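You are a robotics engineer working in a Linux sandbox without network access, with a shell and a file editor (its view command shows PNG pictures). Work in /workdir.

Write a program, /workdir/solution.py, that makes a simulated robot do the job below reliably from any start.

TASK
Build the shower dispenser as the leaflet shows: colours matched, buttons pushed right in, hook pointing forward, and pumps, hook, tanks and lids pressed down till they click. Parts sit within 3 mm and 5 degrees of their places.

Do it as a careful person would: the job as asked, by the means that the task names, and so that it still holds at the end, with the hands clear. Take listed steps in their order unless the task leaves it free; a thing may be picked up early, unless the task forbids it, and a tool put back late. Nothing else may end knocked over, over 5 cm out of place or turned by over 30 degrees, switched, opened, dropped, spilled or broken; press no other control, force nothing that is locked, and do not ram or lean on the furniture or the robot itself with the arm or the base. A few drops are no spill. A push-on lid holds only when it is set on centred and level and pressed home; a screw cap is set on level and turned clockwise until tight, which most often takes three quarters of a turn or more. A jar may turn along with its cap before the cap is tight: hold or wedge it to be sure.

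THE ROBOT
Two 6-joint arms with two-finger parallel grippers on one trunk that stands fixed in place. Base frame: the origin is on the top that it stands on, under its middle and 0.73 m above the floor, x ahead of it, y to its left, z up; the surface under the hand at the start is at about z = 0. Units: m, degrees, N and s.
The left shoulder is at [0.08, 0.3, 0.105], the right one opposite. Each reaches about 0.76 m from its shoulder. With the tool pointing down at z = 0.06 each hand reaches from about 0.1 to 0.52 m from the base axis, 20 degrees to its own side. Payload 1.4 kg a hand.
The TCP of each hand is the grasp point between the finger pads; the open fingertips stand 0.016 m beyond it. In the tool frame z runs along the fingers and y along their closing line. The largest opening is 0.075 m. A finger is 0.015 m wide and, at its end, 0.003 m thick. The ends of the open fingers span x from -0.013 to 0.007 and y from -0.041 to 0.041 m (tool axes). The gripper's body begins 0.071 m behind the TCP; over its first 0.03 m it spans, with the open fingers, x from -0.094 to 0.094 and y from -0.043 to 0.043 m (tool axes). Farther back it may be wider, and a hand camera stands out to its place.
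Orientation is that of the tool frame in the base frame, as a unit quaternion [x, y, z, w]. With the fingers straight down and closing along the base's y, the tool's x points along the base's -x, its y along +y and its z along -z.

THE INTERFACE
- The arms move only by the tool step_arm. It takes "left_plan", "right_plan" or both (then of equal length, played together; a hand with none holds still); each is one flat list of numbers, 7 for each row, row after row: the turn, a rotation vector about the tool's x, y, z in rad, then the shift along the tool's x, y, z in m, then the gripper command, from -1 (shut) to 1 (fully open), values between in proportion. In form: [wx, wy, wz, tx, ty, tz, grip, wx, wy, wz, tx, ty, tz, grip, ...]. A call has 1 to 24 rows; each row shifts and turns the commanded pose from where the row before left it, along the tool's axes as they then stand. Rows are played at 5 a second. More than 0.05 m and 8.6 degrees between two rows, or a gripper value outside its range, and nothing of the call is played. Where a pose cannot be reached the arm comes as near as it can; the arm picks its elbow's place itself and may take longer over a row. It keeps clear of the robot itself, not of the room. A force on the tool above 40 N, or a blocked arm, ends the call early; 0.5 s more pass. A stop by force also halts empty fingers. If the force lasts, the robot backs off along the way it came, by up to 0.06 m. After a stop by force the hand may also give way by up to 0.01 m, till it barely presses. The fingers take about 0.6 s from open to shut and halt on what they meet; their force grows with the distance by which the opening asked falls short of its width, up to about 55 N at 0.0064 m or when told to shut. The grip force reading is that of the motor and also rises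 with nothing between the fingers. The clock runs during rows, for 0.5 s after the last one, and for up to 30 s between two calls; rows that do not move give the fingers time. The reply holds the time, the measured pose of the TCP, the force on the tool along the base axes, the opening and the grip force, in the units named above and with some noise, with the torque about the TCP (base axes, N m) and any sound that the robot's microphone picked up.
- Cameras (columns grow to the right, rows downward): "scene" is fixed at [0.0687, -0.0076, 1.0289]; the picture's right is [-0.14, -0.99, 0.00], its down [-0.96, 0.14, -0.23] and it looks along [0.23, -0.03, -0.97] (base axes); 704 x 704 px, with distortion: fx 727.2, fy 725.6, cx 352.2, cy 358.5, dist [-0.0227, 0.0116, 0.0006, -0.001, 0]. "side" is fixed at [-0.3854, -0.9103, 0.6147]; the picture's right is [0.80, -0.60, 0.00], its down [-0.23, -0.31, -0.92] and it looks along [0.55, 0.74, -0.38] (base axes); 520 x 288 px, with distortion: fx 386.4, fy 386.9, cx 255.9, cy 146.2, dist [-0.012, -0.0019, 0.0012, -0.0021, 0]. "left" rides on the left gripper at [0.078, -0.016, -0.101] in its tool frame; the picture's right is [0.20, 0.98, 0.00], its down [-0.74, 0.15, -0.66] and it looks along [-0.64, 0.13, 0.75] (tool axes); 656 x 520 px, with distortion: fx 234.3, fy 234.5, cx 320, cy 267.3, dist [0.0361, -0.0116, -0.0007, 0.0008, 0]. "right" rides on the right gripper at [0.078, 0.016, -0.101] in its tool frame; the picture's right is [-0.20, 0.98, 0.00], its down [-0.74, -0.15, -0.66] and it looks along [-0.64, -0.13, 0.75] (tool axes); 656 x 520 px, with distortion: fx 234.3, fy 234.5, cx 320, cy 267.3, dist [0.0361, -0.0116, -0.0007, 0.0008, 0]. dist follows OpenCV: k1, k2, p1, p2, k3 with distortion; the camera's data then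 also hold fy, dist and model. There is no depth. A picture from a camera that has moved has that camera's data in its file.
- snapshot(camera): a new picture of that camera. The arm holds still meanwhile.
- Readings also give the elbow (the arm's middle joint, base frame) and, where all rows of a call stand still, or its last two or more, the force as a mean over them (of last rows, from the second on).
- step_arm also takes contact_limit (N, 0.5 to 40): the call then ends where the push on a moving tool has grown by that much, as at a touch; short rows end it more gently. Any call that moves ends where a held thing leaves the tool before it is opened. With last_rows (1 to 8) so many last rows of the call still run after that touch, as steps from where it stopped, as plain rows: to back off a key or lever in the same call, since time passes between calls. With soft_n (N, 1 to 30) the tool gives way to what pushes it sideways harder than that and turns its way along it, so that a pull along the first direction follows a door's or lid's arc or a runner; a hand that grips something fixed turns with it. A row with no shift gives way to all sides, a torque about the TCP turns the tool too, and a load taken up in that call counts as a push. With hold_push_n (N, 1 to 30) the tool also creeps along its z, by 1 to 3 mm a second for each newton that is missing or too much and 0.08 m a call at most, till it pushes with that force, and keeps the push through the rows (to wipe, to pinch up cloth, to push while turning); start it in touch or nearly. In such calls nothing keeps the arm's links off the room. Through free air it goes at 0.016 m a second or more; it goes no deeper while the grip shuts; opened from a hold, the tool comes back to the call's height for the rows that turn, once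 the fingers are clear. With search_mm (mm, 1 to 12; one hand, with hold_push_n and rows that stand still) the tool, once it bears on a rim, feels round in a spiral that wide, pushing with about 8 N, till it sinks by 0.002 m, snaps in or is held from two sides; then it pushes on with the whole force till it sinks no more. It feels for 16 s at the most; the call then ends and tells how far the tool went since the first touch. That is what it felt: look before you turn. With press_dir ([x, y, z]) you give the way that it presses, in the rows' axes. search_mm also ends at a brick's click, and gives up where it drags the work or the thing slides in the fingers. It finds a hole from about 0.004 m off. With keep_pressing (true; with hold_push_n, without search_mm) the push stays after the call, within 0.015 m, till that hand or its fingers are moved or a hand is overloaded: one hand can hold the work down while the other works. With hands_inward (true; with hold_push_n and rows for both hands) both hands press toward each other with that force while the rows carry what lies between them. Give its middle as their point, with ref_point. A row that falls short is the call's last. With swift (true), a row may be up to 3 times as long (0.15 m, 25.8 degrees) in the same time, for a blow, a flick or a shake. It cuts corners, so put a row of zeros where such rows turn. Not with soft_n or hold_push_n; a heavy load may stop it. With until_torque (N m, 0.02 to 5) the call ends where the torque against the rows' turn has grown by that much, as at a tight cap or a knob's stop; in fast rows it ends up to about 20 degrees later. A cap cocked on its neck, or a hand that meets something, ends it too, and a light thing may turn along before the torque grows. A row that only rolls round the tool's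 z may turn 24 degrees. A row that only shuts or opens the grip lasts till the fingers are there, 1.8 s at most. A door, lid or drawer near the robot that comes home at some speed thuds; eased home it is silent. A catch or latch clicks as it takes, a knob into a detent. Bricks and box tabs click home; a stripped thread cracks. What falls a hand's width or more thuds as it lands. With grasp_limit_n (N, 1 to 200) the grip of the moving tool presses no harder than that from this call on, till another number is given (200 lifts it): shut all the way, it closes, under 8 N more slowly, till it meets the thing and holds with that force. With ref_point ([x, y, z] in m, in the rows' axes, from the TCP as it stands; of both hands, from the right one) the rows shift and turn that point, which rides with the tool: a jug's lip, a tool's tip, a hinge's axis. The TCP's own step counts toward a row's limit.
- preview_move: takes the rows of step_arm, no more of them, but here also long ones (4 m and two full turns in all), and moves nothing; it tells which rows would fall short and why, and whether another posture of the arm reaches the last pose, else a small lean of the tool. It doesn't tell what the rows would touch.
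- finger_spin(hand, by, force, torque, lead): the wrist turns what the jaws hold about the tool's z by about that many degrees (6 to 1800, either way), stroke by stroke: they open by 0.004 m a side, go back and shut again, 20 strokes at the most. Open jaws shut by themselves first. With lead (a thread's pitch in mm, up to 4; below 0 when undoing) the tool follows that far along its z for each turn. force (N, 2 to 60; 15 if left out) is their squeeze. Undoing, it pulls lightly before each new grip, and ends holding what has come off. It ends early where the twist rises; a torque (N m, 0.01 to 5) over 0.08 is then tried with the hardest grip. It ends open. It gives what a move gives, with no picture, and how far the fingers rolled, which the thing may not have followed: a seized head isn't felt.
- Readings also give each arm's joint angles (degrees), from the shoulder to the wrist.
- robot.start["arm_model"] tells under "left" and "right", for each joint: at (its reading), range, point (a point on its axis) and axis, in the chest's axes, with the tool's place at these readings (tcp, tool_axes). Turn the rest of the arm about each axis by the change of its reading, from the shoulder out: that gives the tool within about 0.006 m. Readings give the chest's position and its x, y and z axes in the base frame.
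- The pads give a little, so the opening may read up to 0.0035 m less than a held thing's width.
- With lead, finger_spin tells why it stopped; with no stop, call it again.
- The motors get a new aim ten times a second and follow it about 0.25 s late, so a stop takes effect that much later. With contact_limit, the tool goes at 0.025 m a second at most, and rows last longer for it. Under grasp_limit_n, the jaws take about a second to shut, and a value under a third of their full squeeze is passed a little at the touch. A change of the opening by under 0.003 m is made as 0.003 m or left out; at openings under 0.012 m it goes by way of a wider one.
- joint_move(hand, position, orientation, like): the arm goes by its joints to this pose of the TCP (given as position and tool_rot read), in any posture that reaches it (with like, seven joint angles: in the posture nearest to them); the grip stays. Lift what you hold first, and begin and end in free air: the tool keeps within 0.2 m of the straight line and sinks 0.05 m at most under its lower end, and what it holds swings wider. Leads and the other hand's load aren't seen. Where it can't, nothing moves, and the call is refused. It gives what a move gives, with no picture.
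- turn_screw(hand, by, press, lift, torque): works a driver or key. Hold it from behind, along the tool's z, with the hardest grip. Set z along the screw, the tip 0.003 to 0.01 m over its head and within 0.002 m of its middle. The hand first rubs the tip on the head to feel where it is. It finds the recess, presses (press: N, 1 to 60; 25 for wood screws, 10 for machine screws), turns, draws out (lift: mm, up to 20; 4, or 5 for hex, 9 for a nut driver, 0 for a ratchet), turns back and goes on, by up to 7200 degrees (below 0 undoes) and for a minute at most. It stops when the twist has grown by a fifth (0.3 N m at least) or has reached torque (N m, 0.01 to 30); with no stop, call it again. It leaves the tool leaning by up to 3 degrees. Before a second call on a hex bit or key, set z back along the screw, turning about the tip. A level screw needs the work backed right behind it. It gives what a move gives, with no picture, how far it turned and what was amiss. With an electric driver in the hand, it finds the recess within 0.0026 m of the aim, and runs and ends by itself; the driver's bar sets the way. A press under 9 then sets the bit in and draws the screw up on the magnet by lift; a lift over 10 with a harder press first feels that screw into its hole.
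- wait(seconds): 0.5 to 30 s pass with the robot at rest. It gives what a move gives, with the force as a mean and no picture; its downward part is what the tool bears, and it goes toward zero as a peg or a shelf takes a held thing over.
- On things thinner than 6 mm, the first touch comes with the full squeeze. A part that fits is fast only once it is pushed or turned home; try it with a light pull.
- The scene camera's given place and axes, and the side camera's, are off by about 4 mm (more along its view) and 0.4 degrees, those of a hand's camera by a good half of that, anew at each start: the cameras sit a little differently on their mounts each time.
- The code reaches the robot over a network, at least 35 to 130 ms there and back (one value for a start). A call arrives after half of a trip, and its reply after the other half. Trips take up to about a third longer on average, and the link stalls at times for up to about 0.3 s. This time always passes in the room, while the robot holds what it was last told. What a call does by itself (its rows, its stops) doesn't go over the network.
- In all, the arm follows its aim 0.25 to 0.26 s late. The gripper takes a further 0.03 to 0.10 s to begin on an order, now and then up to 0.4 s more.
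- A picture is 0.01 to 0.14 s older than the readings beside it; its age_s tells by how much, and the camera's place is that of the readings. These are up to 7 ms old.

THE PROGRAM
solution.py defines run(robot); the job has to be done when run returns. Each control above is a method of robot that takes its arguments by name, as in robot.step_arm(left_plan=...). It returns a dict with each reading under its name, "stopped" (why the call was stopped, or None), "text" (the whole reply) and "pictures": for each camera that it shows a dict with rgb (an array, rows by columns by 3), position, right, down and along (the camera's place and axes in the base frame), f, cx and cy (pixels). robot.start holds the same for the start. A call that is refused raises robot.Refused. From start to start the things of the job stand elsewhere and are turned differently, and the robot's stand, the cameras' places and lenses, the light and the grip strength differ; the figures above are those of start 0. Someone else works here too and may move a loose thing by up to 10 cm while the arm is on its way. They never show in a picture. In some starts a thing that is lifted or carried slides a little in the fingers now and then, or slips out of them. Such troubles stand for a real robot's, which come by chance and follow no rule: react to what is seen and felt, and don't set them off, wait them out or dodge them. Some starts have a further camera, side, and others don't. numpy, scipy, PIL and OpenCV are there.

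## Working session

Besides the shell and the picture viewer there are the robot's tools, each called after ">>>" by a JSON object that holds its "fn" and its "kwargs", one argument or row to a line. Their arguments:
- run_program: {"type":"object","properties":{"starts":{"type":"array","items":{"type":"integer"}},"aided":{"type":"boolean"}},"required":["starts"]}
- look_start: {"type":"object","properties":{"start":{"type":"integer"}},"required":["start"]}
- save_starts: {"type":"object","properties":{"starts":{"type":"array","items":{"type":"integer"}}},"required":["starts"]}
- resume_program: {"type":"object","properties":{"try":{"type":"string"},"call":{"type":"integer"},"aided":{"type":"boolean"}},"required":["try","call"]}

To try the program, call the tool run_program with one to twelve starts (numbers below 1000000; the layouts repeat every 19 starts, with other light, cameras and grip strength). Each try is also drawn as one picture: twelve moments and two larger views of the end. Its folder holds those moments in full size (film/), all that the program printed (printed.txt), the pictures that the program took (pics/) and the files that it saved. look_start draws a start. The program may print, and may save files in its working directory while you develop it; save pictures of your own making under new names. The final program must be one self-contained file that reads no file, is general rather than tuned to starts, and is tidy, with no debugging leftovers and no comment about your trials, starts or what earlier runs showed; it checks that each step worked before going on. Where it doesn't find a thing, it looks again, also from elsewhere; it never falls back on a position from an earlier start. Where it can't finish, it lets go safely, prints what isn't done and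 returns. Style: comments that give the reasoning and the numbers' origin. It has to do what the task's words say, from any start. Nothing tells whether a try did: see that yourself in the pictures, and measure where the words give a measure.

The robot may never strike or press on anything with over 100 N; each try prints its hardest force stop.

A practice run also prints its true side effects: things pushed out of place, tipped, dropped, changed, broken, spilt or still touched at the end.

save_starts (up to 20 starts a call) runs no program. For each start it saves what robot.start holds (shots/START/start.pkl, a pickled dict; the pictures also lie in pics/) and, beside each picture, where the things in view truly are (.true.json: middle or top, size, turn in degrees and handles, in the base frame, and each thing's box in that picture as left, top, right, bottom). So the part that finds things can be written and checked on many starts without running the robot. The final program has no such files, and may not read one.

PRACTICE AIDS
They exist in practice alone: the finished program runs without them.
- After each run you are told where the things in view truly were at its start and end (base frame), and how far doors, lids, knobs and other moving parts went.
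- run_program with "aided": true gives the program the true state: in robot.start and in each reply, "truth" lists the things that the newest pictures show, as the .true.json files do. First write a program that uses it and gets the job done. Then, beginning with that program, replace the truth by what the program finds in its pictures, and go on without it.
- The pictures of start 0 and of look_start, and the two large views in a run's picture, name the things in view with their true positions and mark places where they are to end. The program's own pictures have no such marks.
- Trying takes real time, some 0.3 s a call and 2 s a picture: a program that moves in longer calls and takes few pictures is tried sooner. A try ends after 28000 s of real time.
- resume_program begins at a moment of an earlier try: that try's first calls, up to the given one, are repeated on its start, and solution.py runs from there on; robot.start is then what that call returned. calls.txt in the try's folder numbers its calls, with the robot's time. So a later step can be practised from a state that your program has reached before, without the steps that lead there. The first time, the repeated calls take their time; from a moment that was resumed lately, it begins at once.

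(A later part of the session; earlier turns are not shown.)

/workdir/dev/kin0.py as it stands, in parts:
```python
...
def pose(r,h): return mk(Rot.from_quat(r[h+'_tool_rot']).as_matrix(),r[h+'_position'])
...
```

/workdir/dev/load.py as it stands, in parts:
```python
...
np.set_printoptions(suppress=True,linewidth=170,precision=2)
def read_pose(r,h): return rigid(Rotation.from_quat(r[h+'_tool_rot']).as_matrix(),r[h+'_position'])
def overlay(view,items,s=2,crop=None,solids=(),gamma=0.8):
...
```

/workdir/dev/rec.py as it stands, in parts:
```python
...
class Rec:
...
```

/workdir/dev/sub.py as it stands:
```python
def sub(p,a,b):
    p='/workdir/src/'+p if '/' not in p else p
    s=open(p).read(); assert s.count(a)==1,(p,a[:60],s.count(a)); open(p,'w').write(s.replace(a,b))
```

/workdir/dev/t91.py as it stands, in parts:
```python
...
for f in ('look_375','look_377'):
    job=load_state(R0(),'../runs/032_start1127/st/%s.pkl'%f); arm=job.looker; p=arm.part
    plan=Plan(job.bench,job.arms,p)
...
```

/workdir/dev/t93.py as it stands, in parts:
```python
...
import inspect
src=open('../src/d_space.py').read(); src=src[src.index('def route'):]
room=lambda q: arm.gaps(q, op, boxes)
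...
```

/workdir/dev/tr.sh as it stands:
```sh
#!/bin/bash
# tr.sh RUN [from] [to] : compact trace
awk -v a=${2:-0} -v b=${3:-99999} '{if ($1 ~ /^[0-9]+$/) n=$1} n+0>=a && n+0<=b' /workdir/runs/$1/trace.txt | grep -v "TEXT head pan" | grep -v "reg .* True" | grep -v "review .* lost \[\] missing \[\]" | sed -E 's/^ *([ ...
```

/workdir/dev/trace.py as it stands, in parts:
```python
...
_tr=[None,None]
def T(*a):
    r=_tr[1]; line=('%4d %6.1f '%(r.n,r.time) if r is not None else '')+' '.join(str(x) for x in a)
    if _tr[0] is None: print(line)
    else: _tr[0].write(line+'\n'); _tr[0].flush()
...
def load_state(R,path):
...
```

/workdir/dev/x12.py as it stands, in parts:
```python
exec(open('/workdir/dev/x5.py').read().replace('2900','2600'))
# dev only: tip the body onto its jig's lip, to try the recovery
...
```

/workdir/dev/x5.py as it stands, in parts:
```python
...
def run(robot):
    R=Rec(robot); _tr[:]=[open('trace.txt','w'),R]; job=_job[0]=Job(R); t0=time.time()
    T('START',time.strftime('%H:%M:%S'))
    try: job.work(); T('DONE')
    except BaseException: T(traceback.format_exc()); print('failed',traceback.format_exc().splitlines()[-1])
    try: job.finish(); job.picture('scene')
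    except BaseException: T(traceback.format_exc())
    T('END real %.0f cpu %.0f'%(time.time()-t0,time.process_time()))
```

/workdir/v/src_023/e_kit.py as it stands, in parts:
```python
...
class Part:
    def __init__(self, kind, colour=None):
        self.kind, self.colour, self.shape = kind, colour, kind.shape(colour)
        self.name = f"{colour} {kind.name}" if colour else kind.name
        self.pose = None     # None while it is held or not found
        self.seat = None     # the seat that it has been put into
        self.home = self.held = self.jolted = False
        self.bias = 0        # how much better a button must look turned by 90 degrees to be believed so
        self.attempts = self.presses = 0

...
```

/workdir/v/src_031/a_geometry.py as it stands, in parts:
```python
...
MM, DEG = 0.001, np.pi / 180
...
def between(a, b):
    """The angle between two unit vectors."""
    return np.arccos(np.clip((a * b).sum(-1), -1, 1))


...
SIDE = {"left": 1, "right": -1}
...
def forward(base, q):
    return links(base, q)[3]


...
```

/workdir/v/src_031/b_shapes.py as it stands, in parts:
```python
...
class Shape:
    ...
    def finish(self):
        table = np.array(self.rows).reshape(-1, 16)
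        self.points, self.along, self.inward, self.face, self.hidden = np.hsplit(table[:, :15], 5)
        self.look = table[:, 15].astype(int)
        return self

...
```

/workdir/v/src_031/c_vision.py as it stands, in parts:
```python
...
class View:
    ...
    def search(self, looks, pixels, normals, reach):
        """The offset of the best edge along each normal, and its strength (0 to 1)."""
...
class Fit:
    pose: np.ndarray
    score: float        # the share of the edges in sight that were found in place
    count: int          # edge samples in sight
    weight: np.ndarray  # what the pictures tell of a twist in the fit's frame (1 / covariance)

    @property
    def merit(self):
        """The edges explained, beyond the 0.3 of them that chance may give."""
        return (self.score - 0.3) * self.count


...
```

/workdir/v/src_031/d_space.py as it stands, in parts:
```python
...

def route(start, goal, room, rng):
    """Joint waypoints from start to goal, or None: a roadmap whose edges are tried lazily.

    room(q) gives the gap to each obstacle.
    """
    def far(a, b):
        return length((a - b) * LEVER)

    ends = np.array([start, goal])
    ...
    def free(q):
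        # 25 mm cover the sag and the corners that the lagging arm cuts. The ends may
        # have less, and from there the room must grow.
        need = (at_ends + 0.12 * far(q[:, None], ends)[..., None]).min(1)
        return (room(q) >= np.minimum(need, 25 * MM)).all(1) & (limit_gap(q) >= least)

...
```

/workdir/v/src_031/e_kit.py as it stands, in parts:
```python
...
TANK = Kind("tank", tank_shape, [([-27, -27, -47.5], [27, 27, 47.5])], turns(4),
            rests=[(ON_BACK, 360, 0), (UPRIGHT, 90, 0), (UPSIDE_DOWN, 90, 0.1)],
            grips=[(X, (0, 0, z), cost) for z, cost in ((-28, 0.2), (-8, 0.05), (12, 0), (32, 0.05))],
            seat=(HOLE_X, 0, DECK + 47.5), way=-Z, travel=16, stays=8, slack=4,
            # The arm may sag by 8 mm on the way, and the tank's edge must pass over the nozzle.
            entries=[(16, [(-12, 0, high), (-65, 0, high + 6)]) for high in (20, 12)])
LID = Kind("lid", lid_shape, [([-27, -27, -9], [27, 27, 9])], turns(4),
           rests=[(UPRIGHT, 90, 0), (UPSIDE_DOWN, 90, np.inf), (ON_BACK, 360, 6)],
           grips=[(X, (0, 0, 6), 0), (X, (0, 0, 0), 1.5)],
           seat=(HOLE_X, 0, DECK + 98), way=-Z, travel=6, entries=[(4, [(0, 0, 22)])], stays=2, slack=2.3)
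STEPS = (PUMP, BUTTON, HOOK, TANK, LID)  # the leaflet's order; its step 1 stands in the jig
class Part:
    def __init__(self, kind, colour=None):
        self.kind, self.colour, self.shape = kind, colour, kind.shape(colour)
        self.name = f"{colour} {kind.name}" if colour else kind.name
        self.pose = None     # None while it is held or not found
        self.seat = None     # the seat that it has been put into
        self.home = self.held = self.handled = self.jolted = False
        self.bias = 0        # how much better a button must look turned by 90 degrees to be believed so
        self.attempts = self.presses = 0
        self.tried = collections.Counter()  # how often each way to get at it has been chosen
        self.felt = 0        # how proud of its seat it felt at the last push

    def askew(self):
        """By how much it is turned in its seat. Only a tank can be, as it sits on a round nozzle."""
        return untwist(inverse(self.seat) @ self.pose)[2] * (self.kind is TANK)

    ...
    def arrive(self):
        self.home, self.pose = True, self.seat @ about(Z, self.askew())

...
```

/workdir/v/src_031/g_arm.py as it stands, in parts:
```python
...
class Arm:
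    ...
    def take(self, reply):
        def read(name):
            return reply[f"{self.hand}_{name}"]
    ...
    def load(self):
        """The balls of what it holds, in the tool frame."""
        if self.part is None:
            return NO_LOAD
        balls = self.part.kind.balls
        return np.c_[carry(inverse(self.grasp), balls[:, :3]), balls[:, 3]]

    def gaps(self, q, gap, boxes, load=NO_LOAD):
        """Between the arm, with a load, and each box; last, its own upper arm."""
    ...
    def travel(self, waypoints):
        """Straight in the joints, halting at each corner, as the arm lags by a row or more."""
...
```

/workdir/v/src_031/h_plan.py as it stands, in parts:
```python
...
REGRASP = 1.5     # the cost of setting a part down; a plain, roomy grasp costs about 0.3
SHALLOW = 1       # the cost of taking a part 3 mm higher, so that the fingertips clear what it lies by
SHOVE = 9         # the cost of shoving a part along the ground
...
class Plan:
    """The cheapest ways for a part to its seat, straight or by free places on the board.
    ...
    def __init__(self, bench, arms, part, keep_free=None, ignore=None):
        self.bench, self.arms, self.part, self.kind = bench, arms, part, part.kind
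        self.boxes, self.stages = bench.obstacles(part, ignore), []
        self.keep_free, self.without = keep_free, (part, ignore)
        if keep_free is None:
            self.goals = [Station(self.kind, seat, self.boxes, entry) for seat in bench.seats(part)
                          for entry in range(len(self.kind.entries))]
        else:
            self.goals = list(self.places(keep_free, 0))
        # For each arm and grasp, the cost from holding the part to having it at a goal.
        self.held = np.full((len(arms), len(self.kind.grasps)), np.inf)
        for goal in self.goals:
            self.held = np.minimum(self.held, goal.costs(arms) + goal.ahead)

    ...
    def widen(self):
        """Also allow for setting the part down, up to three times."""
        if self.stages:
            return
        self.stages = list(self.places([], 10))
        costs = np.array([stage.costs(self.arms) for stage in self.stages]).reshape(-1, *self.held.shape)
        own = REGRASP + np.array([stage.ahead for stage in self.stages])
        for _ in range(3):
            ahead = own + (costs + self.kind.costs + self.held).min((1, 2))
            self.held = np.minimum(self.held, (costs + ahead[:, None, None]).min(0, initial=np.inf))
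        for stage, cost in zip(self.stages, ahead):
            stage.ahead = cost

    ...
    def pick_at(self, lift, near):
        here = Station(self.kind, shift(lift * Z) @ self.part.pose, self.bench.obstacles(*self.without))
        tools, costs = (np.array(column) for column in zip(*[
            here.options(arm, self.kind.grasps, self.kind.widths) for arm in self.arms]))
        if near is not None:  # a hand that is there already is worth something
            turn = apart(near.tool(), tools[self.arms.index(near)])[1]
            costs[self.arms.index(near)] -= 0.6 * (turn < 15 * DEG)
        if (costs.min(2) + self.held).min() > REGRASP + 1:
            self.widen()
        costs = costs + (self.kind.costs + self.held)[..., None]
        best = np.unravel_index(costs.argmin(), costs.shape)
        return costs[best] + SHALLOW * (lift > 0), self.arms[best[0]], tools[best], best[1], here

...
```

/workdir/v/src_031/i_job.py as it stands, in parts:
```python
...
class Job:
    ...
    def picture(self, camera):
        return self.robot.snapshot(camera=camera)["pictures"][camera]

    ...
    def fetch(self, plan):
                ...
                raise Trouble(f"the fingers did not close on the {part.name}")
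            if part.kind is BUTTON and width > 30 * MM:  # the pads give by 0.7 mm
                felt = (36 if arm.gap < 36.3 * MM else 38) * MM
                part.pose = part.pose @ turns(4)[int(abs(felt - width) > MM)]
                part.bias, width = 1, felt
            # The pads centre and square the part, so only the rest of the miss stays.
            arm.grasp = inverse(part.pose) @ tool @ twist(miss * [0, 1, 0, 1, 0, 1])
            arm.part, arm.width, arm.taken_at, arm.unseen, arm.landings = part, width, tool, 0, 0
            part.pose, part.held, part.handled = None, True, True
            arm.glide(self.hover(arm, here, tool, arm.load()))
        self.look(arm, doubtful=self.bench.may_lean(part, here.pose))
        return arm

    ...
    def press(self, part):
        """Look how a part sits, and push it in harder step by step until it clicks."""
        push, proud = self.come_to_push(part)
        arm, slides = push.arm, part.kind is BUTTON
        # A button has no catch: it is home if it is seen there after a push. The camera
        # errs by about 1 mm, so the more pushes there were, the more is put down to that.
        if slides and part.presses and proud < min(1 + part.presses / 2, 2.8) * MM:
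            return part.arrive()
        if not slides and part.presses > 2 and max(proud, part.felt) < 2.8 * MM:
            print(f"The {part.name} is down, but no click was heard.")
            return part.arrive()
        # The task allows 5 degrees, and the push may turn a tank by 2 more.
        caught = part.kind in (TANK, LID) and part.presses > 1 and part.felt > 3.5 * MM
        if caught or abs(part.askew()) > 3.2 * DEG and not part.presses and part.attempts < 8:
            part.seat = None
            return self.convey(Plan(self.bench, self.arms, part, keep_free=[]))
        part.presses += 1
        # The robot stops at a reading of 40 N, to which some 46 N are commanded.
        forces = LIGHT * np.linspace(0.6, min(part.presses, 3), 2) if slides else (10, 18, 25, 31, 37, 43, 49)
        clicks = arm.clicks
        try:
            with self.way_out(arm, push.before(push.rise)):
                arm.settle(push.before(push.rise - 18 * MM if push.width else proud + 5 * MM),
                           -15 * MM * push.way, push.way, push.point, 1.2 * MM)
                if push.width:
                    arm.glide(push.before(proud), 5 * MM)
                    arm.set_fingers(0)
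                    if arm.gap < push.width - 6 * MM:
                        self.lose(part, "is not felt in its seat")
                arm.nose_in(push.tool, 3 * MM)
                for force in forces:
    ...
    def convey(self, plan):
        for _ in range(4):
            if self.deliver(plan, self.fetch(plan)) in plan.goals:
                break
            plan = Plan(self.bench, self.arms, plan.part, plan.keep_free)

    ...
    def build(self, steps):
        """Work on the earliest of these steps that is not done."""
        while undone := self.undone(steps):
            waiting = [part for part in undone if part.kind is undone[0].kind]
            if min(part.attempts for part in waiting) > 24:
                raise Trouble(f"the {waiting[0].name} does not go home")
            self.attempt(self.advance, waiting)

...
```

```bash
cd /workdir/dev; cat x4.py; python3 - <<'E'
from sub import sub
sub('e_kit.py','''        self.tried = collections.Counter()  # how often each way to get at it has been chosen
''','''        self.tried = collections.Counter()  # how often each way to get at it has been chosen
        self.takes = np.zeros((len(SIDE), len(kind.grasps)))  # how often each arm has taken it by each grasp
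''')
sub('h_plan.py','''        self.keep_free, self.without = keep_free, (part, ignore)
''','''        self.keep_free, self.without = keep_free, (part, ignore)
        self.taking = self.kind.costs + AGAIN * part.takes
''')
sub('h_plan.py','(costs + self.kind.costs + self.held).min((1, 2))','(costs + self.taking + self.held).min((1, 2))')
sub('h_plan.py','costs = costs + (self.kind.costs + self.held)[..., None]','costs = costs + (self.taking + self.held)[..., None]')
sub('h_plan.py','''SHALLOW = 1 ''','''AGAIN = 1         # the cost of a grasp that has been tried, and has not brought the part home
SHALLOW = 1 ''')
sub('i_job.py','''            part.pose, part.held, part.handled = None, True, True
''','''            part.pose, part.held = None, True
            part.takes[self.arms.index(arm), number] += 1
''')
sub('d_space.py','def route(start, goal, room, rng):','def route(start, goal, room, growth, rng):')
sub('d_space.py','''have less, and from there the room must grow.
        need = (at_ends + 0.12 * far''','''have less, and from there the room must grow by a share of the way.
        need = (at_ends + growth * far''')
sub('i_job.py','''        for _ in range(3):
            way = route(arm.wanted, goal, lambda q: arm.gaps(q, arm.opening, boxes, load), self.rng)
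            if way is not None:
                return arm.travel(way[1:])
''','''        for growth in (0.12, 0.12, 0.12, 0.06, 0.03, 0.015):  # it may have to leave by a narrow gap
            way = route(arm.wanted, goal, lambda q: arm.gaps(q, arm.opening, boxes, load), growth, self.rng)
            if way is not None:
                return arm.travel(way[1:])
        arm.shunned = np.vstack([arm.shunned, goal])
''')
sub('i_job.py','''        if not slides and part.presses > 2 and max(proud, part.felt) < 2.8 * MM:
            print(f"The {part.name} is down, but no click was heard.")
            return part.arrive()
        # The task allows 5 degrees, and the push may turn a tank by 2 more.
        caught = part.kind in (TANK, LID) and part.presses > 1 and part.felt > 3.5 * MM
        if caught or abs(part.askew()) > 3.2 * DEG and not part.presses and part.attempts < 8:
            part.seat = None
            return self.convey(Plan(self.bench, self.arms, part, keep_free=[]))
''','''        # The task allows 5 degrees, and the push may turn a tank by 2 more.
        # A lid that tilts as much has an edge on the rim, and would only jam.
        tilt = between(part.seat[:3, 2], part.pose[:3, 2]) if part.kind is LID else 0
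        crooked = max(tilt, 0 if part.presses else abs(part.askew())) > 3.2 * DEG and part.attempts < 8
        caught = part.kind in (TANK, LID) and part.presses > 1 and part.felt > 3.5 * MM
        if crooked or caught:
            part.seat = None
            return self.convey(Plan(self.bench, self.arms, part, keep_free=[]))
        if not slides and part.presses > 2 and max(proud, part.felt) < 2.8 * MM:
            print(f"The {part.name} is down, but no click was heard.")
            return part.arrive()
''')
E
grep -n "handled" ../src/*.py; grep -n "route(" ../src/*.py ../dev/*.py | grep -v "t9"
```

```text
KJ=np.array([80,80,80,10,10,10.])
def run(robot):
    R=Rec(robot,38); _tr[:]=[open('trace.txt','w'),R]; job=load_state(R,'/workdir/runs/009_start21/st/state_38.pkl')
    out=[]
    def jm(arm,q):
        P=forward(arm.stand,q); r=R.joint_move(hand=arm.hand,position=P[:3,3].tolist(),orientation=Rotation.from_matrix(P[:3,:3]).as_quat().tolist()); arm.take(r); arm.aim=q.copy(); arm.wanted=q.copy(); T('jm',(arm.aim-arm.q)/DEG)
    def cycle(arm,q,tag):
        o=[]
        for sg in (1,-1,1,-1):
            arm.send([q-sg*3*DEG]*3+list(np.linspace(q-sg*3*DEG,q,4))+[q]*2); o.append(arm.aim-arm.q)
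        o=np.array(o)/DEG; T(tag,'mid',o.mean(0),'half',(o[0]+o[2]-o[1]-o[3])/4)
    try:
        arm=job.arms[1]; B=job.bench.body
        r=robot.preview_move(right_plan=[0,0,0,0,0,0,1]); T(r['text']); R.n+=1
        r=robot.preview_move(right_plan=[0,0,0,0,0,1.5,1]); T(r['text']); R.n+=1
        for lean,roll in ((0,0),(35,0),(45,90)):
            tool=B@shift([-0.09,-0.06,0.012+0.022])@about(Z,0.7)@about(Y,np.pi-lean*DEG)@about(Z,roll*DEG)
            q=arm.solve(shift(0.05*Z)@tool); T('pose',q/DEG)
            arm.opening=0.03; job.move(arm,q); cycle(arm,q,'open')
            jm(arm,q); cycle(arm,q,'synced')
            arm.set_fingers(0,grasp_limit_n=20); cycle(arm,q,'shut')
            arm.glide(tool); arm.glide(shift(-5*MM*Z)@tool,2*MM)
            P0=arm.tool(); q0=arm.wanted
            for F in (3,6,10,15,20,25,30,34,38,20,0):
                J=jacobian(q0+arm.offset); d=J[3:].T@(P0[:3,:3].T@(-F*Z))/KJ
                try: arm.send(list(np.linspace(arm.aim,q0+d,4)[1:])+[q0+d]*3)
                except Trouble as e: T(e); break
                T('press',F,sixs(np.r_[untwist(inverse(P0)@arm.tool())[:3],arm.tool()[:3,3]-P0[:3,3]]),'lag',(arm.aim-arm.q)/DEG,arm.force,R.last[arm.hand+'_torque'])
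                out.append((arm.q,arm.aim,arm.force,R.last[arm.hand+'_torque']))
            arm.glide(shift(0.05*Z)@tool); cycle(arm,q,'after'); jm(arm,q)
            arm.glide(shift(-5*MM*Z)@tool)
            r=R.step_arm(right_plan=[0,0,0,0,0,0,-1]*12,hold_push_n=20,press_dir=(tool[:3,:3].T@-Z).tolist()); arm.take(r); T('hold',arm.tool()[:3,3]/MM,arm.force)
            try: jm(arm,arm.q); T('released',arm.tool()[:3,3]/MM,arm.force)
            except R.Refused as e: T('refused',e); jm(arm,q)
            arm.glide(shift(0.05*Z)@tool)
    except Exception: T(traceback.format_exc()); print('failed')
    pickle.dump(out,open('press.pkl','wb'))
../src/e_kit.py:113:        self.home = self.held = self.handled = self.jolted = False
../src/f_bench.py:61:        return [(seat @ pose, half) for part in self.parts if part.handled and part.pose is None and not part.held
../src/f_bench.py:281:            for rest, period, _ in (one for one in kind.rests if one[2] < 1 or part.handled):
../src/f_bench.py:329:                if turned.score > found.score + (-0.1 if found.pose[2, 2] < 0 else 0.13 if part.handled else 1):
../src/i_job.py:208:        # One that has been handled may have dropped into its seat, or beside it.
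../src/i_job.py:209:        for part in (part for part in wanted if part.handled and part.pose is None):
../src/d_space.py:64:def route(start, goal, room, growth, rng):
../src/i_job.py:32:            way = route(arm.wanted, goal, lambda q: arm.gaps(q, arm.opening, boxes, load), growth, self.rng)
../dev/rob1.py:30:        way=route(h,s.aim[h],q,0.075,boxes,load,s.rng)
../dev/t13.py:8:    t=time.time(); w=route(h,a,q,0.075,boxes,np.zeros((0,4)),rng); print(None if w is None else len(w),'%.2f'%(time.time()-t)); a=q
```

```bash
cd /workdir/dev; python3 - <<'E'
from sub import sub
sub('e_kit.py','self.home = self.held = self.handled = self.jolted = False','self.home = self.held = self.jolted = False')
sub('e_kit.py','''    def askew(self):''','''    @property
    def handled(self):
        return self.takes.any()

    def askew(self):''')
E
cat > x13.py <<'E'
exec(open('/workdir/dev/x5.py').read().replace('2900','3200').split('def run')[0])
def run(robot):
    import glob
    best=None
    for d,n in (('032_start1142',593),('032_start1127',397)):
        st='/workdir/runs/%s/st/state_%d.pkl'%(d,n); A=pickle.load(open(st,'rb'))['arms']
        e=sum(abs(np.array(robot.start[a['hand']+'_position'])-forward(a['stand'],a['q'])[:3,3]).sum() for a in A)
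        if best is None or e<best[0]: best=e,st,n
    R=Rec(robot,best[2]); _tr[:]=[open('trace.txt','w'),R]; job=load_state(R,best[1]); t0=time.time()
    for a in job.arms: a.take(robot.start)
    T('START',best)
    try:
        if '1127' in best[1]: job.build(STEPS[:2])
        else: job.build(STEPS)
        T('DONE')
    except BaseException: T(traceback.format_exc()); print('failed',traceback.format_exc().splitlines()[-1])
    try: job.finish(); job.picture('scene')
    except BaseException: T(traceback.format_exc())
    T('END real %.0f cpu %.0f'%(time.time()-t0,time.process_time()))
E
python3 build.py x13.py; sed -n 590,596p ../runs/032_start1142/calls.txt | cut -c1-150; grep -n "^ *39[5-8]" ../runs/032_start1127/calls.txt | cut -c1-150
export OMP_NUM_THREADS=1 OPENBLAS_NUM_THREADS=1; (python3 ghost2.py s 166 0 1 2 3 4 5 6 7 8 9 10 11 12 13 14 15 16 17 18 > /tmp/gh2.out 2>&1 &)
```

```text
2524 lines
590 1319.8 s step_arm
591 1319.8 s snapshot
592 1322.4 s step_arm
593 1324.5 s step_arm
594 1329.2 s step_arm
595 1329.2 s snapshot
596 1331.5 s step_arm
395:395 939.7 s step_arm
396:396 941.5 s step_arm
397:397 943.6 s step_arm
398:398 949.1 s step_arm
```

>>> {"fn": "resume_program", "kwargs": {
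  "try": "032_start1142",
  "call": 593,
  "aided": true
}}

```text
start 1142: the program ran to its end; ended at 1574 s after 111 calls; force stops 0; side effects: none; picture: runs/033_start1142/film.png
truly, at the start (base frame, m): blue push button middle [0.274, -0.345, 0.019], turned 6.0 degrees; pink push button middle [0.234, 0.187, 0.023], turned -90.0 degrees; green push button middle [0.237, 0.285, 0.023], turned -90.0 degrees; pump unit middle [0.293, 0.221, 0.024], turned -171.0 degrees; blue shampoo tank middle [0.432, -0.167, 0.039], turned -2.0 degrees; blue tank lid middle [0.322, 0.33, 0.021], turned -90.0 degrees; pump unit middle [0.333, 0.265, 0.024], turned -88.0 degrees; pink conditioner tank middle [0.448, 0.263, 0.039], turned -11.0 degrees; pink tank lid middle [0.412, -0.275, 0.021], turned -90.0 degrees; pump unit middle [0.426, -0.351, 0.017], turned -142.0 degrees; green body wash tank middle [0.412, 0.158, 0.039], turned -44.0 degrees; green tank lid middle [0.325, -0.235, 0.021], turned 149.0 degrees; flannel hook middle [0.254, -0.186, 0.02], turned -158.0 degrees; small yellow t-shirt middle [0.407, 0.529, 0.028], its own corners (two of the hem, then the upper outer ends) [[0.344, 0.547, 0.002], [0.373, 0.46, 0.002], [0.403, 0.433, 0.001], [0.363, 0.611, 0.001]], the middle of its top edge [0.507, 0.508, 0.002], 20% lying open; brown work board middle [0.322, 0.025, 0.01], turned -90.0 degrees; dispenser body middle [0.318, 0.012, 0.057], turned -90.0 degrees
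truly, at the end (base frame, m): blue push button middle [0.28, 0.089, 0.037], turned 90.0 degrees; pink push button middle [0.28, 0.026, 0.037], turned -90.0 degrees; green push button middle [0.28, -0.038, 0.037], turned -90.0 degrees; pump unit middle [0.325, 0.025, 0.055], turned 144.0 degrees; blue shampoo tank middle [0.325, 0.089, 0.11], turned 90.0 degrees; blue tank lid middle [0.325, 0.089, 0.16], turned 90.0 degrees; pump unit middle [0.325, -0.039, 0.055], turned 178.0 degrees; pink conditioner tank middle [0.325, 0.025, 0.11], turned -90.0 degrees; pink tank lid middle [0.325, 0.025, 0.16], turned -1.0 degrees; green body wash tank middle [0.325, -0.039, 0.11], turned -90.0 degrees; green tank lid middle [0.325, -0.039, 0.16], turned 0.0 degrees; flannel hook middle [0.31, -0.085, 0.062], turned -90.0 degrees
All parts are in their places.
```

```bash
cd /workdir; bash dev/tr.sh 033_start1142 0 660 | grep -v "settle\|glide" | cut -c1-170 | head -50; cat /tmp/gh2.out
```

```text
593 START (np.float64(0.006300000000000136), '/workdir/runs/032_start1142/st/state_593.pkl', 593)
593 ADVANCE ['pink lid', 'green lid']
593 push green lid right cost 2.2 lean 20
595 measure 3.0 0.88/63 [0.20 5.85 0.12 -2.54 0.61 2.99] true [4 -50 164] tilt 7 yaw 90.0, est-true [1 -0.4 -1]
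595 pick green lid [5 -50 163] up[-0.1 0 0.99] cost 1.5 right lean 34 w54 true [4 -50 164] tilt 7 yaw 90.0, est-true [1 -0.4 -1]
597 pick green lid [4 -51 163] up[-0.09 0.01 1] cost 0.8 right lean 35 w54 true [4 -50 164] tilt 7 yaw 90.0, est-true [-0.1 -0.6 -0.9]
601 fingers 0.0 -> 53.3 55.1
603 hand 0.66/48 [0.33 12.65 -0.08 3.86 0.07 6.82] gap 53.3
603 true [6 -48 200] tilt 8 yaw 90.0, est-true [-1.3 -0.4 -8.2]
603 place stage [-80 250 21] up[0 0 1] lean 53
605 hand 0.61/48 [0.08 -0.93 -0.07 0.13 0.01 0.52] gap 53.3
605 true [-75 246 46] tilt 8 yaw 149.0, est-true [0.8 0.8 -7.7]
608 fingers 61.0 -> 61.1 0.1
609 ADVANCE ['pink lid', 'green lid']
613 pick pink lid [94 -287 21] up[-0 -0 1] cost 2.2 right lean 30 w54 true [94 -287 21] tilt 0 yaw -90.0, est-true [0.4 -0.4 -0.2]
613 pick green lid [-80 250 21] up[0 0 1] cost 2.6 left lean 30 w54 true [-81 253 21] tilt 0 yaw 150.0, est-true [1 -3 0]
613 pick pink lid [94 -287 21] up[-0 -0 1] cost 2.2 right lean 30 w54 true [94 -287 21] tilt 0 yaw -90.0, est-true [0.4 -0.4 -0.2]
616 pick pink lid [95 -288 21] up[-0 0 1] cost 1.6 right lean 30 w54 true [94 -287 21] tilt 0 yaw -90.0, est-true [0.8 -0.8 -0.4]
621 fingers 0.0 -> 53.0 55.1
623 hand 0.74/49 [0.20 -14.83 0.03 -0.94 -0.03 -2.43] gap 53.0
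623 true [96 -286 65] tilt 0 yaw -90.0, est-true [1.4 -0.5 1.9]
623 place stage [0 -200 21] up[0 0 1] lean 15
625 hand 0.90/48 [0.32 14.68 0.14 1.02 0.08 3.13] gap 53.0
625 true [-1 -197 61] tilt 15 yaw -31.0, est-true [0.7 0.7 -0.5]
625 place SEAT4 [7 13 162] up[0 0 1] lean 30
627 hand 0.79/50 [0.06 -2.01 0.12 1.14 -0.21 -0.00] gap 53.0
627 true [9 15 188] tilt 2 yaw 0.0, est-true [0.3 -1.1 -0.3]
630 hand 0.83/51 [-0.11 -0.10 -0.22 -0.35 0.19 0.48] gap 53.0
630 true [7 13 166] tilt 3 yaw 0.0, est-true [-0.4 -0 -0.4]
630 gate [-0.34 0.46 0.16 -0.95 -0.01 -3.38]
633 hand 0.81/51 [-0.02 -0.41 0.01 -0.11 0.03 0.27] gap 53.0
633 true [8 16 167] tilt 2 yaw 0.0, est-true [-0.2 0.1 -0.7]
633 sink False [0.33 3.12 4.27]
637 hand 0.82/51 [-0.30 0.06 -0.11 -0.00 0.05 -0.05] gap 53.0
637 true [8 14 169] tilt 3 yaw 0.0, est-true [-0.4 0.1 -1.1]
637 gate [-0.25 0.34 0.19 0.05 1.09 -1.08]
640 hand 0.80/51 [-0.10 -0.06 -0.05 -0.12 0.03 0.12] gap 53.0
640 true [9 16 167] tilt 2 yaw 0.0, est-true [-0.3 0.2 -1.3]
640 sink False [1.2 3.2 3.74]
645 hand 0.81/51 [-0.15 0.04 -0.03 0.09 -0.02 -0.09] gap 53.0
645 true [7 15 169] tilt 3 yaw 0.0, est-true [0.1 -0.6 -0.8]
645 gate [0.04 0.23 0.39 -0.31 0.45 -0.78]
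647 bear 4 [-0.72 -0.45 -1.03] F [-1.1 -0.6 0.5] lag 2.2
649 hand 0.83/51 [0.14 0.02 -0.00 0.16 0.02 -0.23] gap 53.0
649 true [8 14 163] tilt 4 yaw 0.0, est-true [-0.5 0 -1]
649 sink True [-0.02 1 -0.03]
650 fingers 61.0 -> 61.1 0.1
651 ADVANCE ['pink lid', 'green lid']
651 push pink lid left cost 2.5 lean 20
656 measure 2.3 0.92/65 [-0.93 0.92 -1.15 -0.40 0.08 2.32] true [7 13 161] tilt 0 yaw -1.0, est-true [0.1 0.1 1.3]
19 bases
0 ok puts 21 aside 0 shove 0 trouble 0 max attempts 3 cpu 35
166 ok puts 17 aside 0 shove 0 trouble 0 max attempts 3 cpu 33
1 ok puts 20 aside 0 shove 0 trouble 0 max attempts 3 cpu 27
2 ok puts 17 aside 0 shove 0 trouble 0 max attempts 3 cpu 29
3 ok puts 21 aside 0 shove 0 trouble 0 max attempts 3 cpu 38
4 ok puts 17 aside 0 shove 0 trouble 0 max attempts 3 cpu 33
5 ok puts 19 aside 1 shove 0 trouble 1 max attempts 4 cpu 37
6 ok puts 20 aside 0 shove 0 trouble 0 max attempts 3 cpu 45
8 ok puts 18 aside 0 shove 0 trouble 0 max attempts 3 cpu 28
7 ok puts 21 aside 0 shove 0 trouble 0 max attempts 3 cpu 44
10 ok puts 20 aside 0 shove 0 trouble 0 max attempts 3 cpu 33
9 ok puts 22 aside 2 shove 0 trouble 2 max attempts 5 cpu 66
11 ok puts 20 aside 0 shove 0 trouble 0 max attempts 3 cpu 32
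12 ok puts 21 aside 0 shove 0 trouble 0 max attempts 3 cpu 37
13 ok puts 20 aside 1 shove 0 trouble 0 max attempts 4 cpu 40
14 ok puts 21 aside 0 shove 0 trouble 0 max attempts 3 cpu 46
15 ok puts 19 aside 0 shove 0 trouble 0 max attempts 3 cpu 41
17 ok puts 20 aside 0 shove 0 trouble 0 max attempts 3 cpu 33
16 ok puts 19 aside 1 shove 0 trouble 0 max attempts 3 cpu 37
18 ok puts 18 aside 0 shove 0 trouble 0 max attempts 3 cpu 36
```

>>> {"fn": "resume_program", "kwargs": {
  "try": "032_start1127",
  "call": 397,
  "aided": true
}}

```text
start 1127: the program ran to its end; ended at 1119 s after 80 calls; force stops 0; side effects: none; picture: runs/034_start1127/film.png
truly, at the start (base frame, m): blue push button middle [0.149, -0.266, 0.023], turned -117.0 degrees; pink push button middle [0.163, 0.201, 0.023], turned 29.0 degrees; green push button middle [0.163, 0.308, 0.023], turned -176.0 degrees; pump unit middle [0.355, -0.025, 0.024], turned -114.0 degrees; blue shampoo tank middle [0.321, -0.106, 0.039], turned 154.0 degrees; blue tank lid middle [0.238, 0.404, 0.021], turned 87.0 degrees; pump unit middle [0.273, 0.243, 0.024], turned 128.0 degrees; pink conditioner tank middle [0.344, 0.363, 0.039], turned 99.0 degrees; pink tank lid middle [0.359, -0.2, 0.021], turned 93.0 degrees; pump unit middle [0.285, -0.284, 0.024], turned -157.0 degrees; green body wash tank middle [0.356, 0.21, 0.039], turned -70.0 degrees; green tank lid middle [0.272, -0.2, 0.021], turned -90.0 degrees; flannel hook middle [0.184, -0.115, 0.036], turned -90.0 degrees; dispenser leaflet middle [0.535, 0.166, 0.133], turned -90.0 degrees; brown work board middle [0.272, 0.075, 0.01], turned -90.0 degrees; dispenser body middle [0.268, 0.062, 0.057], turned -90.0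 degrees
truly, at the end (base frame, m): blue push button middle [0.231, 0.139, 0.037], turned 90.0 degrees; pink push button middle [0.231, 0.075, 0.037], turned 90.0 degrees; green push button middle [0.231, 0.011, 0.037], turned -90.0 degrees; pump unit middle [0.276, 0.011, 0.055], turned -174.0 degrees; blue shampoo tank middle [0.321, -0.106, 0.039], turned 159.0 degrees; blue tank lid middle [0.238, 0.404, 0.021], turned 87.0 degrees; pump unit middle [0.276, 0.139, 0.055], turned 174.0 degrees; pink conditioner tank middle [0.176, -0.169, 0.039], turned -86.0 degrees; pink tank lid middle [0.359, -0.2, 0.021], turned 93.0 degrees; pump unit middle [0.276, 0.075, 0.055], turned -151.0 degrees; green body wash tank middle [0.356, 0.21, 0.039], turned -75.0 degrees; green tank lid middle [0.272, -0.2, 0.021], turned -90.0 degrees; flannel hook middle [0.245, -0.127, 0.036], turned 60.0 degrees
Not done: hook, blue tank, pink tank, green tank, blue lid, pink lid, green lid.
```

```bash
cd /workdir; bash dev/tr.sh 034_start1127 0 660 | grep -E "pick|place|TROUBLE|HOME" | uniq | cut -c1-150 | head -24; cat > dev/t96.py <<'E'
import glob,re,numpy as np,collections
tot=collections.Counter()
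for f in sorted(glob.glob('/workdir/runs/02[789]*/trace.txt')+glob.glob('/workdir/runs/03*/trace.txt')):
    L=open(f).read().split('\n'); cur=None
    for i,l in enumerate(L):
        m=re.search(r' pick (\w+ ?[a-z]*) \[',l)
        if m: cur=m.group(1).strip()
        m=re.search(r'^ *(\d+) .*hand (\S+)/(\d+) \[(.*?)\] gap',l)
        if m:
            v=[float(x) for x in re.findall(r'-?\d+\.\d+',m.group(4))]; k=cur.split()[-1]; tot[k]+=1
            e=re.search(r'tilt (\S+) .*est-true \[(.*?)\]',L[i+1])
            d=np.array([float(x) for x in e.group(2).split()]) if e else np.zeros(3)
            if abs(v[1])>6 or np.linalg.norm(d)>5.5: print(f.split('/')[3],m.group(1),cur,m.group(2),m.group(3),v[1],v[3],v[5],'tilt',e and e.group(1),d)
print(tot)
E
python3 dev/t96.py | tail -70
```

```text
400 pick green button [-100 -40 23] up[0 0 1] cost 4.8 left lean 20 w36 true [-102 -40 23] tilt 0 yaw -152.0, est-true [2 -0 0]
403 pick green button [-102 -40 23] up[-0 -0 1] cost 4.2 left lean 20 w36 true [-102 -40 23] tilt 0 yaw -152.0, est-true [0.2 -0.1 0]
409 place stage [-100 -40 23] up[0 0 1] lean 21
415 pick green button [-100 -40 23] up[0 0 1] cost 5.8 left lean 20 w36 true [-102 -41 23] tilt 0 yaw -151.0, est-true [2 1 0]
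417 pick green button [-102 -41 23] up[-0 0 1] cost 5.2 left lean 20 w36 true [-102 -41 23] tilt 0 yaw -151.0, est-true [0.1 -0.4 -0.1]
423 place stage [-110 50 23] up[0 0 1] lean 21
429 pick green button [-110 50 23] up[0 0 1] cost 5.0 right lean 20 w36 true [-114 50 23] tilt 0 yaw -90.0, est-true [4 0 0]
435 pick green button [-114 50 23] up[-0 -0 1] cost 4.4 right lean 20 w36 true [-114 50 23] tilt 0 yaw -90.0, est-true [-0.3 0.1 -0.1]
441 place SEAT19 [-41 -51 38] up[0 0 1] lean 20
474 HOME green button true [-37 -51 37] tilt 0 yaw -90.0, est-true [-0.5 -0 0.6]
027_start1015 776 green tank 0.69 52 0.03 -0.08 0.07 tilt 21 [ 0.3 12.6 -1. ]
027_start1015 779 green tank 0.71 54 -0.03 -0.0 -0.01 tilt 19 [  5.5 -11.9  -1.4]
027_start1023 46 pump 0.81 66 0.49 0.59 0.99 tilt 89 [-5.4 -1.4 -2.3]
027_start1023 390 pink tank 0.30 51 0.0 0.0 -0.0 tilt 70 [ 5.1 -0.2 11.2]
027_start1023 393 pink tank 0.76 55 22.22 10.36 5.59 tilt 23 [-0.5 -0.9 -0.7]
028_start1105 312 green button 0.89 54 0.63 -1.06 1.33 tilt 0 [-5.4 -0.6 -1. ]
028_start1105 448 pink tank 0.66 119 -2.74 -3.9 5.99 tilt 90 [-0.6  4.4 -6.4]
028_start1105 512 blue tank 0.61 131 -0.35 0.21 -3.47 tilt 2 [-3.1 -5.2  1.8]
028_start1105 647 green lid 0.57 46 -3.49 1.9 0.21 tilt 6 [ 1.6  0.5 -5.4]
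028_start1105 679 pink lid 0.70 49 -3.18 -2.75 8.08 tilt 28 [-3.2 -4.2 -8.7]
028_start1105 681 pink lid 0.73 46 -1.05 0.32 0.48 tilt 4 [ 4.9 -0.6 -5. ]
028_start1107 399 hook 0.55 61 11.89 4.31 1.28 tilt 90 [-1.4  1.2 -2.7]
028_start1109 494 blue tank 0.63 62 4.12 0.7 2.29 tilt 89 [ 2.5  0.8 -5.4]
028_start1109 630 green lid 0.67 47 6.36 4.71 4.99 tilt 6 [-0.3 -0.4 -7.3]
028_start1109 632 green lid 0.70 47 0.01 -0.05 0.06 tilt 1 [ 0.1 -0.2 -6.9]
028_start1109 635 green lid 0.68 48 -0.05 -0.05 0.08 tilt 1 [ 0.   0.  -7.3]
028_start1109 639 green lid 0.71 47 -0.07 -0.14 0.22 tilt 0 [ 0.1 -0.2 -7.2]
028_start1110 440 green tank 0.74 116 -1.09 -4.67 5.28 tilt 90 [-0.1 -4.9 -2.5]
028_start1110 442 green tank 0.76 116 0.02 -0.04 0.07 tilt 90 [ 0.6 -2.6 -5.1]
028_start1110 456 green tank 0.65 99 0.27 -8.18 10.09 tilt 89 [-2.1 -1.3 -7.4]
029_start1113 498 blue tank 0.82 48 8.34 -3.48 5.21 tilt 6 [ 1.4 -1.7  0.3]
029_start1116 337 green button 0.90 41 7.23 -1.61 3.33 tilt 2 [-0.5 -1.  -1. ]
029_start1116 722 green tank 0.66 129 -6.12 -0.76 1.16 tilt 7 [ 0.1  1.2 -0.4]
029_start1117 555 green lid 0.69 48 11.31 5.23 7.26 tilt 6 [-0.9  0.1 -9.1]
029_start1117 557 green lid 0.69 48 -0.21 -0.09 0.2 tilt 5 [ 1.1 -0.3 -9. ]
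029_start1117 560 green lid 0.66 48 -0.0 0.02 -0.07 tilt 5 [ 0.3  0.1 -8.7]
029_start1117 563 green lid 0.71 45 0.1 -0.09 -0.04 tilt 5 [ 0.  -0.7 -8.5]
029_start1119 1086 pink lid 0.83 52 -1.92 0.74 0.11 tilt 5 [13.2 -0.4  2.4]
029_start1119 1089 pink lid 0.84 52 -0.4 -0.01 0.17 tilt 6 [10.5 -0.4  1.6]
029_start1119 1095 pink lid 0.83 52 0.12 -0.16 0.1 tilt 5 [8.1 0.3 0.7]
029_start1119 1100 pink lid 0.80 52 -0.51 -0.1 0.03 tilt 6 [13.3 -0.3  1.5]
029_start1119 1102 pink lid 0.82 51 -0.11 0.09 -0.01 tilt 6 [13.4 -0.8  0.8]
029_start1119 1108 pink lid 0.83 51 0.03 -0.05 -0.12 tilt 4 [13.4 -0.3  0.7]
029_start1119 1114 pink lid 0.93 50 2.04 -0.53 -0.4 tilt 5 [13.2 -1.1  2.8]
029_start1119 1117 pink lid 0.91 50 -0.06 -0.06 0.08 tilt 4 [12.6 -0.6  2.7]
029_start1119 1121 pink lid 0.94 34 0.16 -0.26 0.24 tilt 3 [12.8 -0.1  1.9]
029_start1120 229 pink button 0.77 49 -0.12 3.24 -6.78 tilt 0 [-5.2  0.4  4.1]
029_start1120 231 pink button 0.73 50 -1.02 0.51 -0.98 tilt 0 [-5.6  0.5  5.3]
029_start1121 329 hook 0.70 62 7.18 3.37 -2.39 tilt 90 [-0.8  2.2 -1. ]
029_start1122 619 pink lid 0.72 48 8.33 4.63 5.93 tilt 6 [-0.6  0.3 -4.3]
030_start1124 298 pink button 0.75 29 -9.03 1.21 -1.17 tilt 2 [-0.   0.2  3.3]
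030_start1124 303 pink button 0.95 32 9.25 0.02 1.68 tilt 2 [0.9 0.4 0.2]
030_start1124 500 pink tank 0.65 119 -1.59 -2.03 4.27 tilt 90 [-0.9  3.5 -5.9]
030_start1124 728 pink lid 0.72 49 -0.16 -0.17 -0.12 tilt 2 [ 0.1 -5.7  0.2]
030_start1129 550 blue lid 0.73 48 -34.3 -0.97 -8.41 tilt 0 [ 1.  -0.2  8.7]
030_start1129 552 blue lid 0.75 46 -10.72 -0.45 -2.11 tilt 0 [-0.4  0.   9.9]
030_start1129 554 blue lid 0.72 45 1.46 -0.58 1.76 tilt 0 [ 2.1 -0.8  8.4]
032_start1133 635 blue lid 0.77 47 -39.92 0.06 -10.43 tilt 0 [-0.1  0.6  9.4]
032_start1133 637 blue lid 0.75 46 12.49 0.66 3.62 tilt 0 [2.1 0.3 5.7]
032_start1133 639 blue lid 0.74 49 24.07 3.84 5.65 tilt 27 [ 0.7 -0.3 -2.1]
032_start1135 299 green button 0.93 42 6.96 -0.53 3.73 tilt 0 [-0.2 -0.6 -2.1]
032_start1137 216 pink button 0.84 44 -1.79 4.35 -6.79 tilt 0 [-5.8  0.9  4.2]
032_start1141 240 green button 0.91 42 0.47 -1.61 -1.39 tilt 1 [ 6.4 -0.6  0.1]
032_start1143 234 pink button 0.91 28 5.79 -1.78 3.61 tilt 0 [ 5.1 -3.1 -1.7]
032_start1143 243 pink button 0.78 40 -17.12 3.07 -4.96 tilt 6 [-2.   0.2  3.8]
032_start1143 248 pink button 0.83 33 11.62 1.11 0.28 tilt 6 [-2.2  0.6  1.5]
032_start1143 250 pink button 0.90 30 9.72 -1.68 4.62 tilt 1 [ 1.4 -1.2 -2.4]
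032_start1143 279 pink button 0.78 22 5.71 -3.83 6.95 tilt 1 [10.1  0.5 -1.7]
032_start1143 287 pink button 0.93 24 -0.11 -0.19 0.47 tilt 82 [ 3.2  0.9 -4.6]
032_start1143 303 pink button 0.87 26 -0.34 -3.99 4.87 tilt 91 [ 1.2  0.6 -6. ]
032_start1143 306 pink button 0.92 26 -0.49 0.14 -0.33 tilt 1 [5.6 0.8 0.3]
032_start1143 311 pink button 0.62 26 0.53 -0.16 -0.05 tilt 0 [ 5.5  1.2 -0.6]
032_start1143 337 green button 0.81 51 0.76 -0.95 2.15 tilt 0 [-5.7  2.1 -2.5]
032_start1143 489 pink tank 0.70 119 -1.34 -2.7 6.1 tilt 91 [-0.4  4.5 -6.1]
032_start1144 137 pump 0.75 36 39.95 -0.29 1.37 tilt 90 [ 1.  -4.7 -0.9]
033_start1142 603 green lid 0.66 48 12.65 3.86 6.82 tilt 8 [-1.3 -0.4 -8.2]
033_start1142 605 green lid 0.61 48 -0.93 0.13 0.52 tilt 8 [ 0.8  0.8 -7.7]
033_start1142 623 pink lid 0.74 49 -14.83 -0.94 -2.43 tilt 0 [ 1.4 -0.5  1.9]
033_start1142 625 pink lid 0.90 48 14.68 1.02 3.13 tilt 15 [ 0.7  0.7 -0.5]
Counter({'button': 1105, 'pump': 1006, 'tank': 987, 'lid': 966, 'hook': 505})
```

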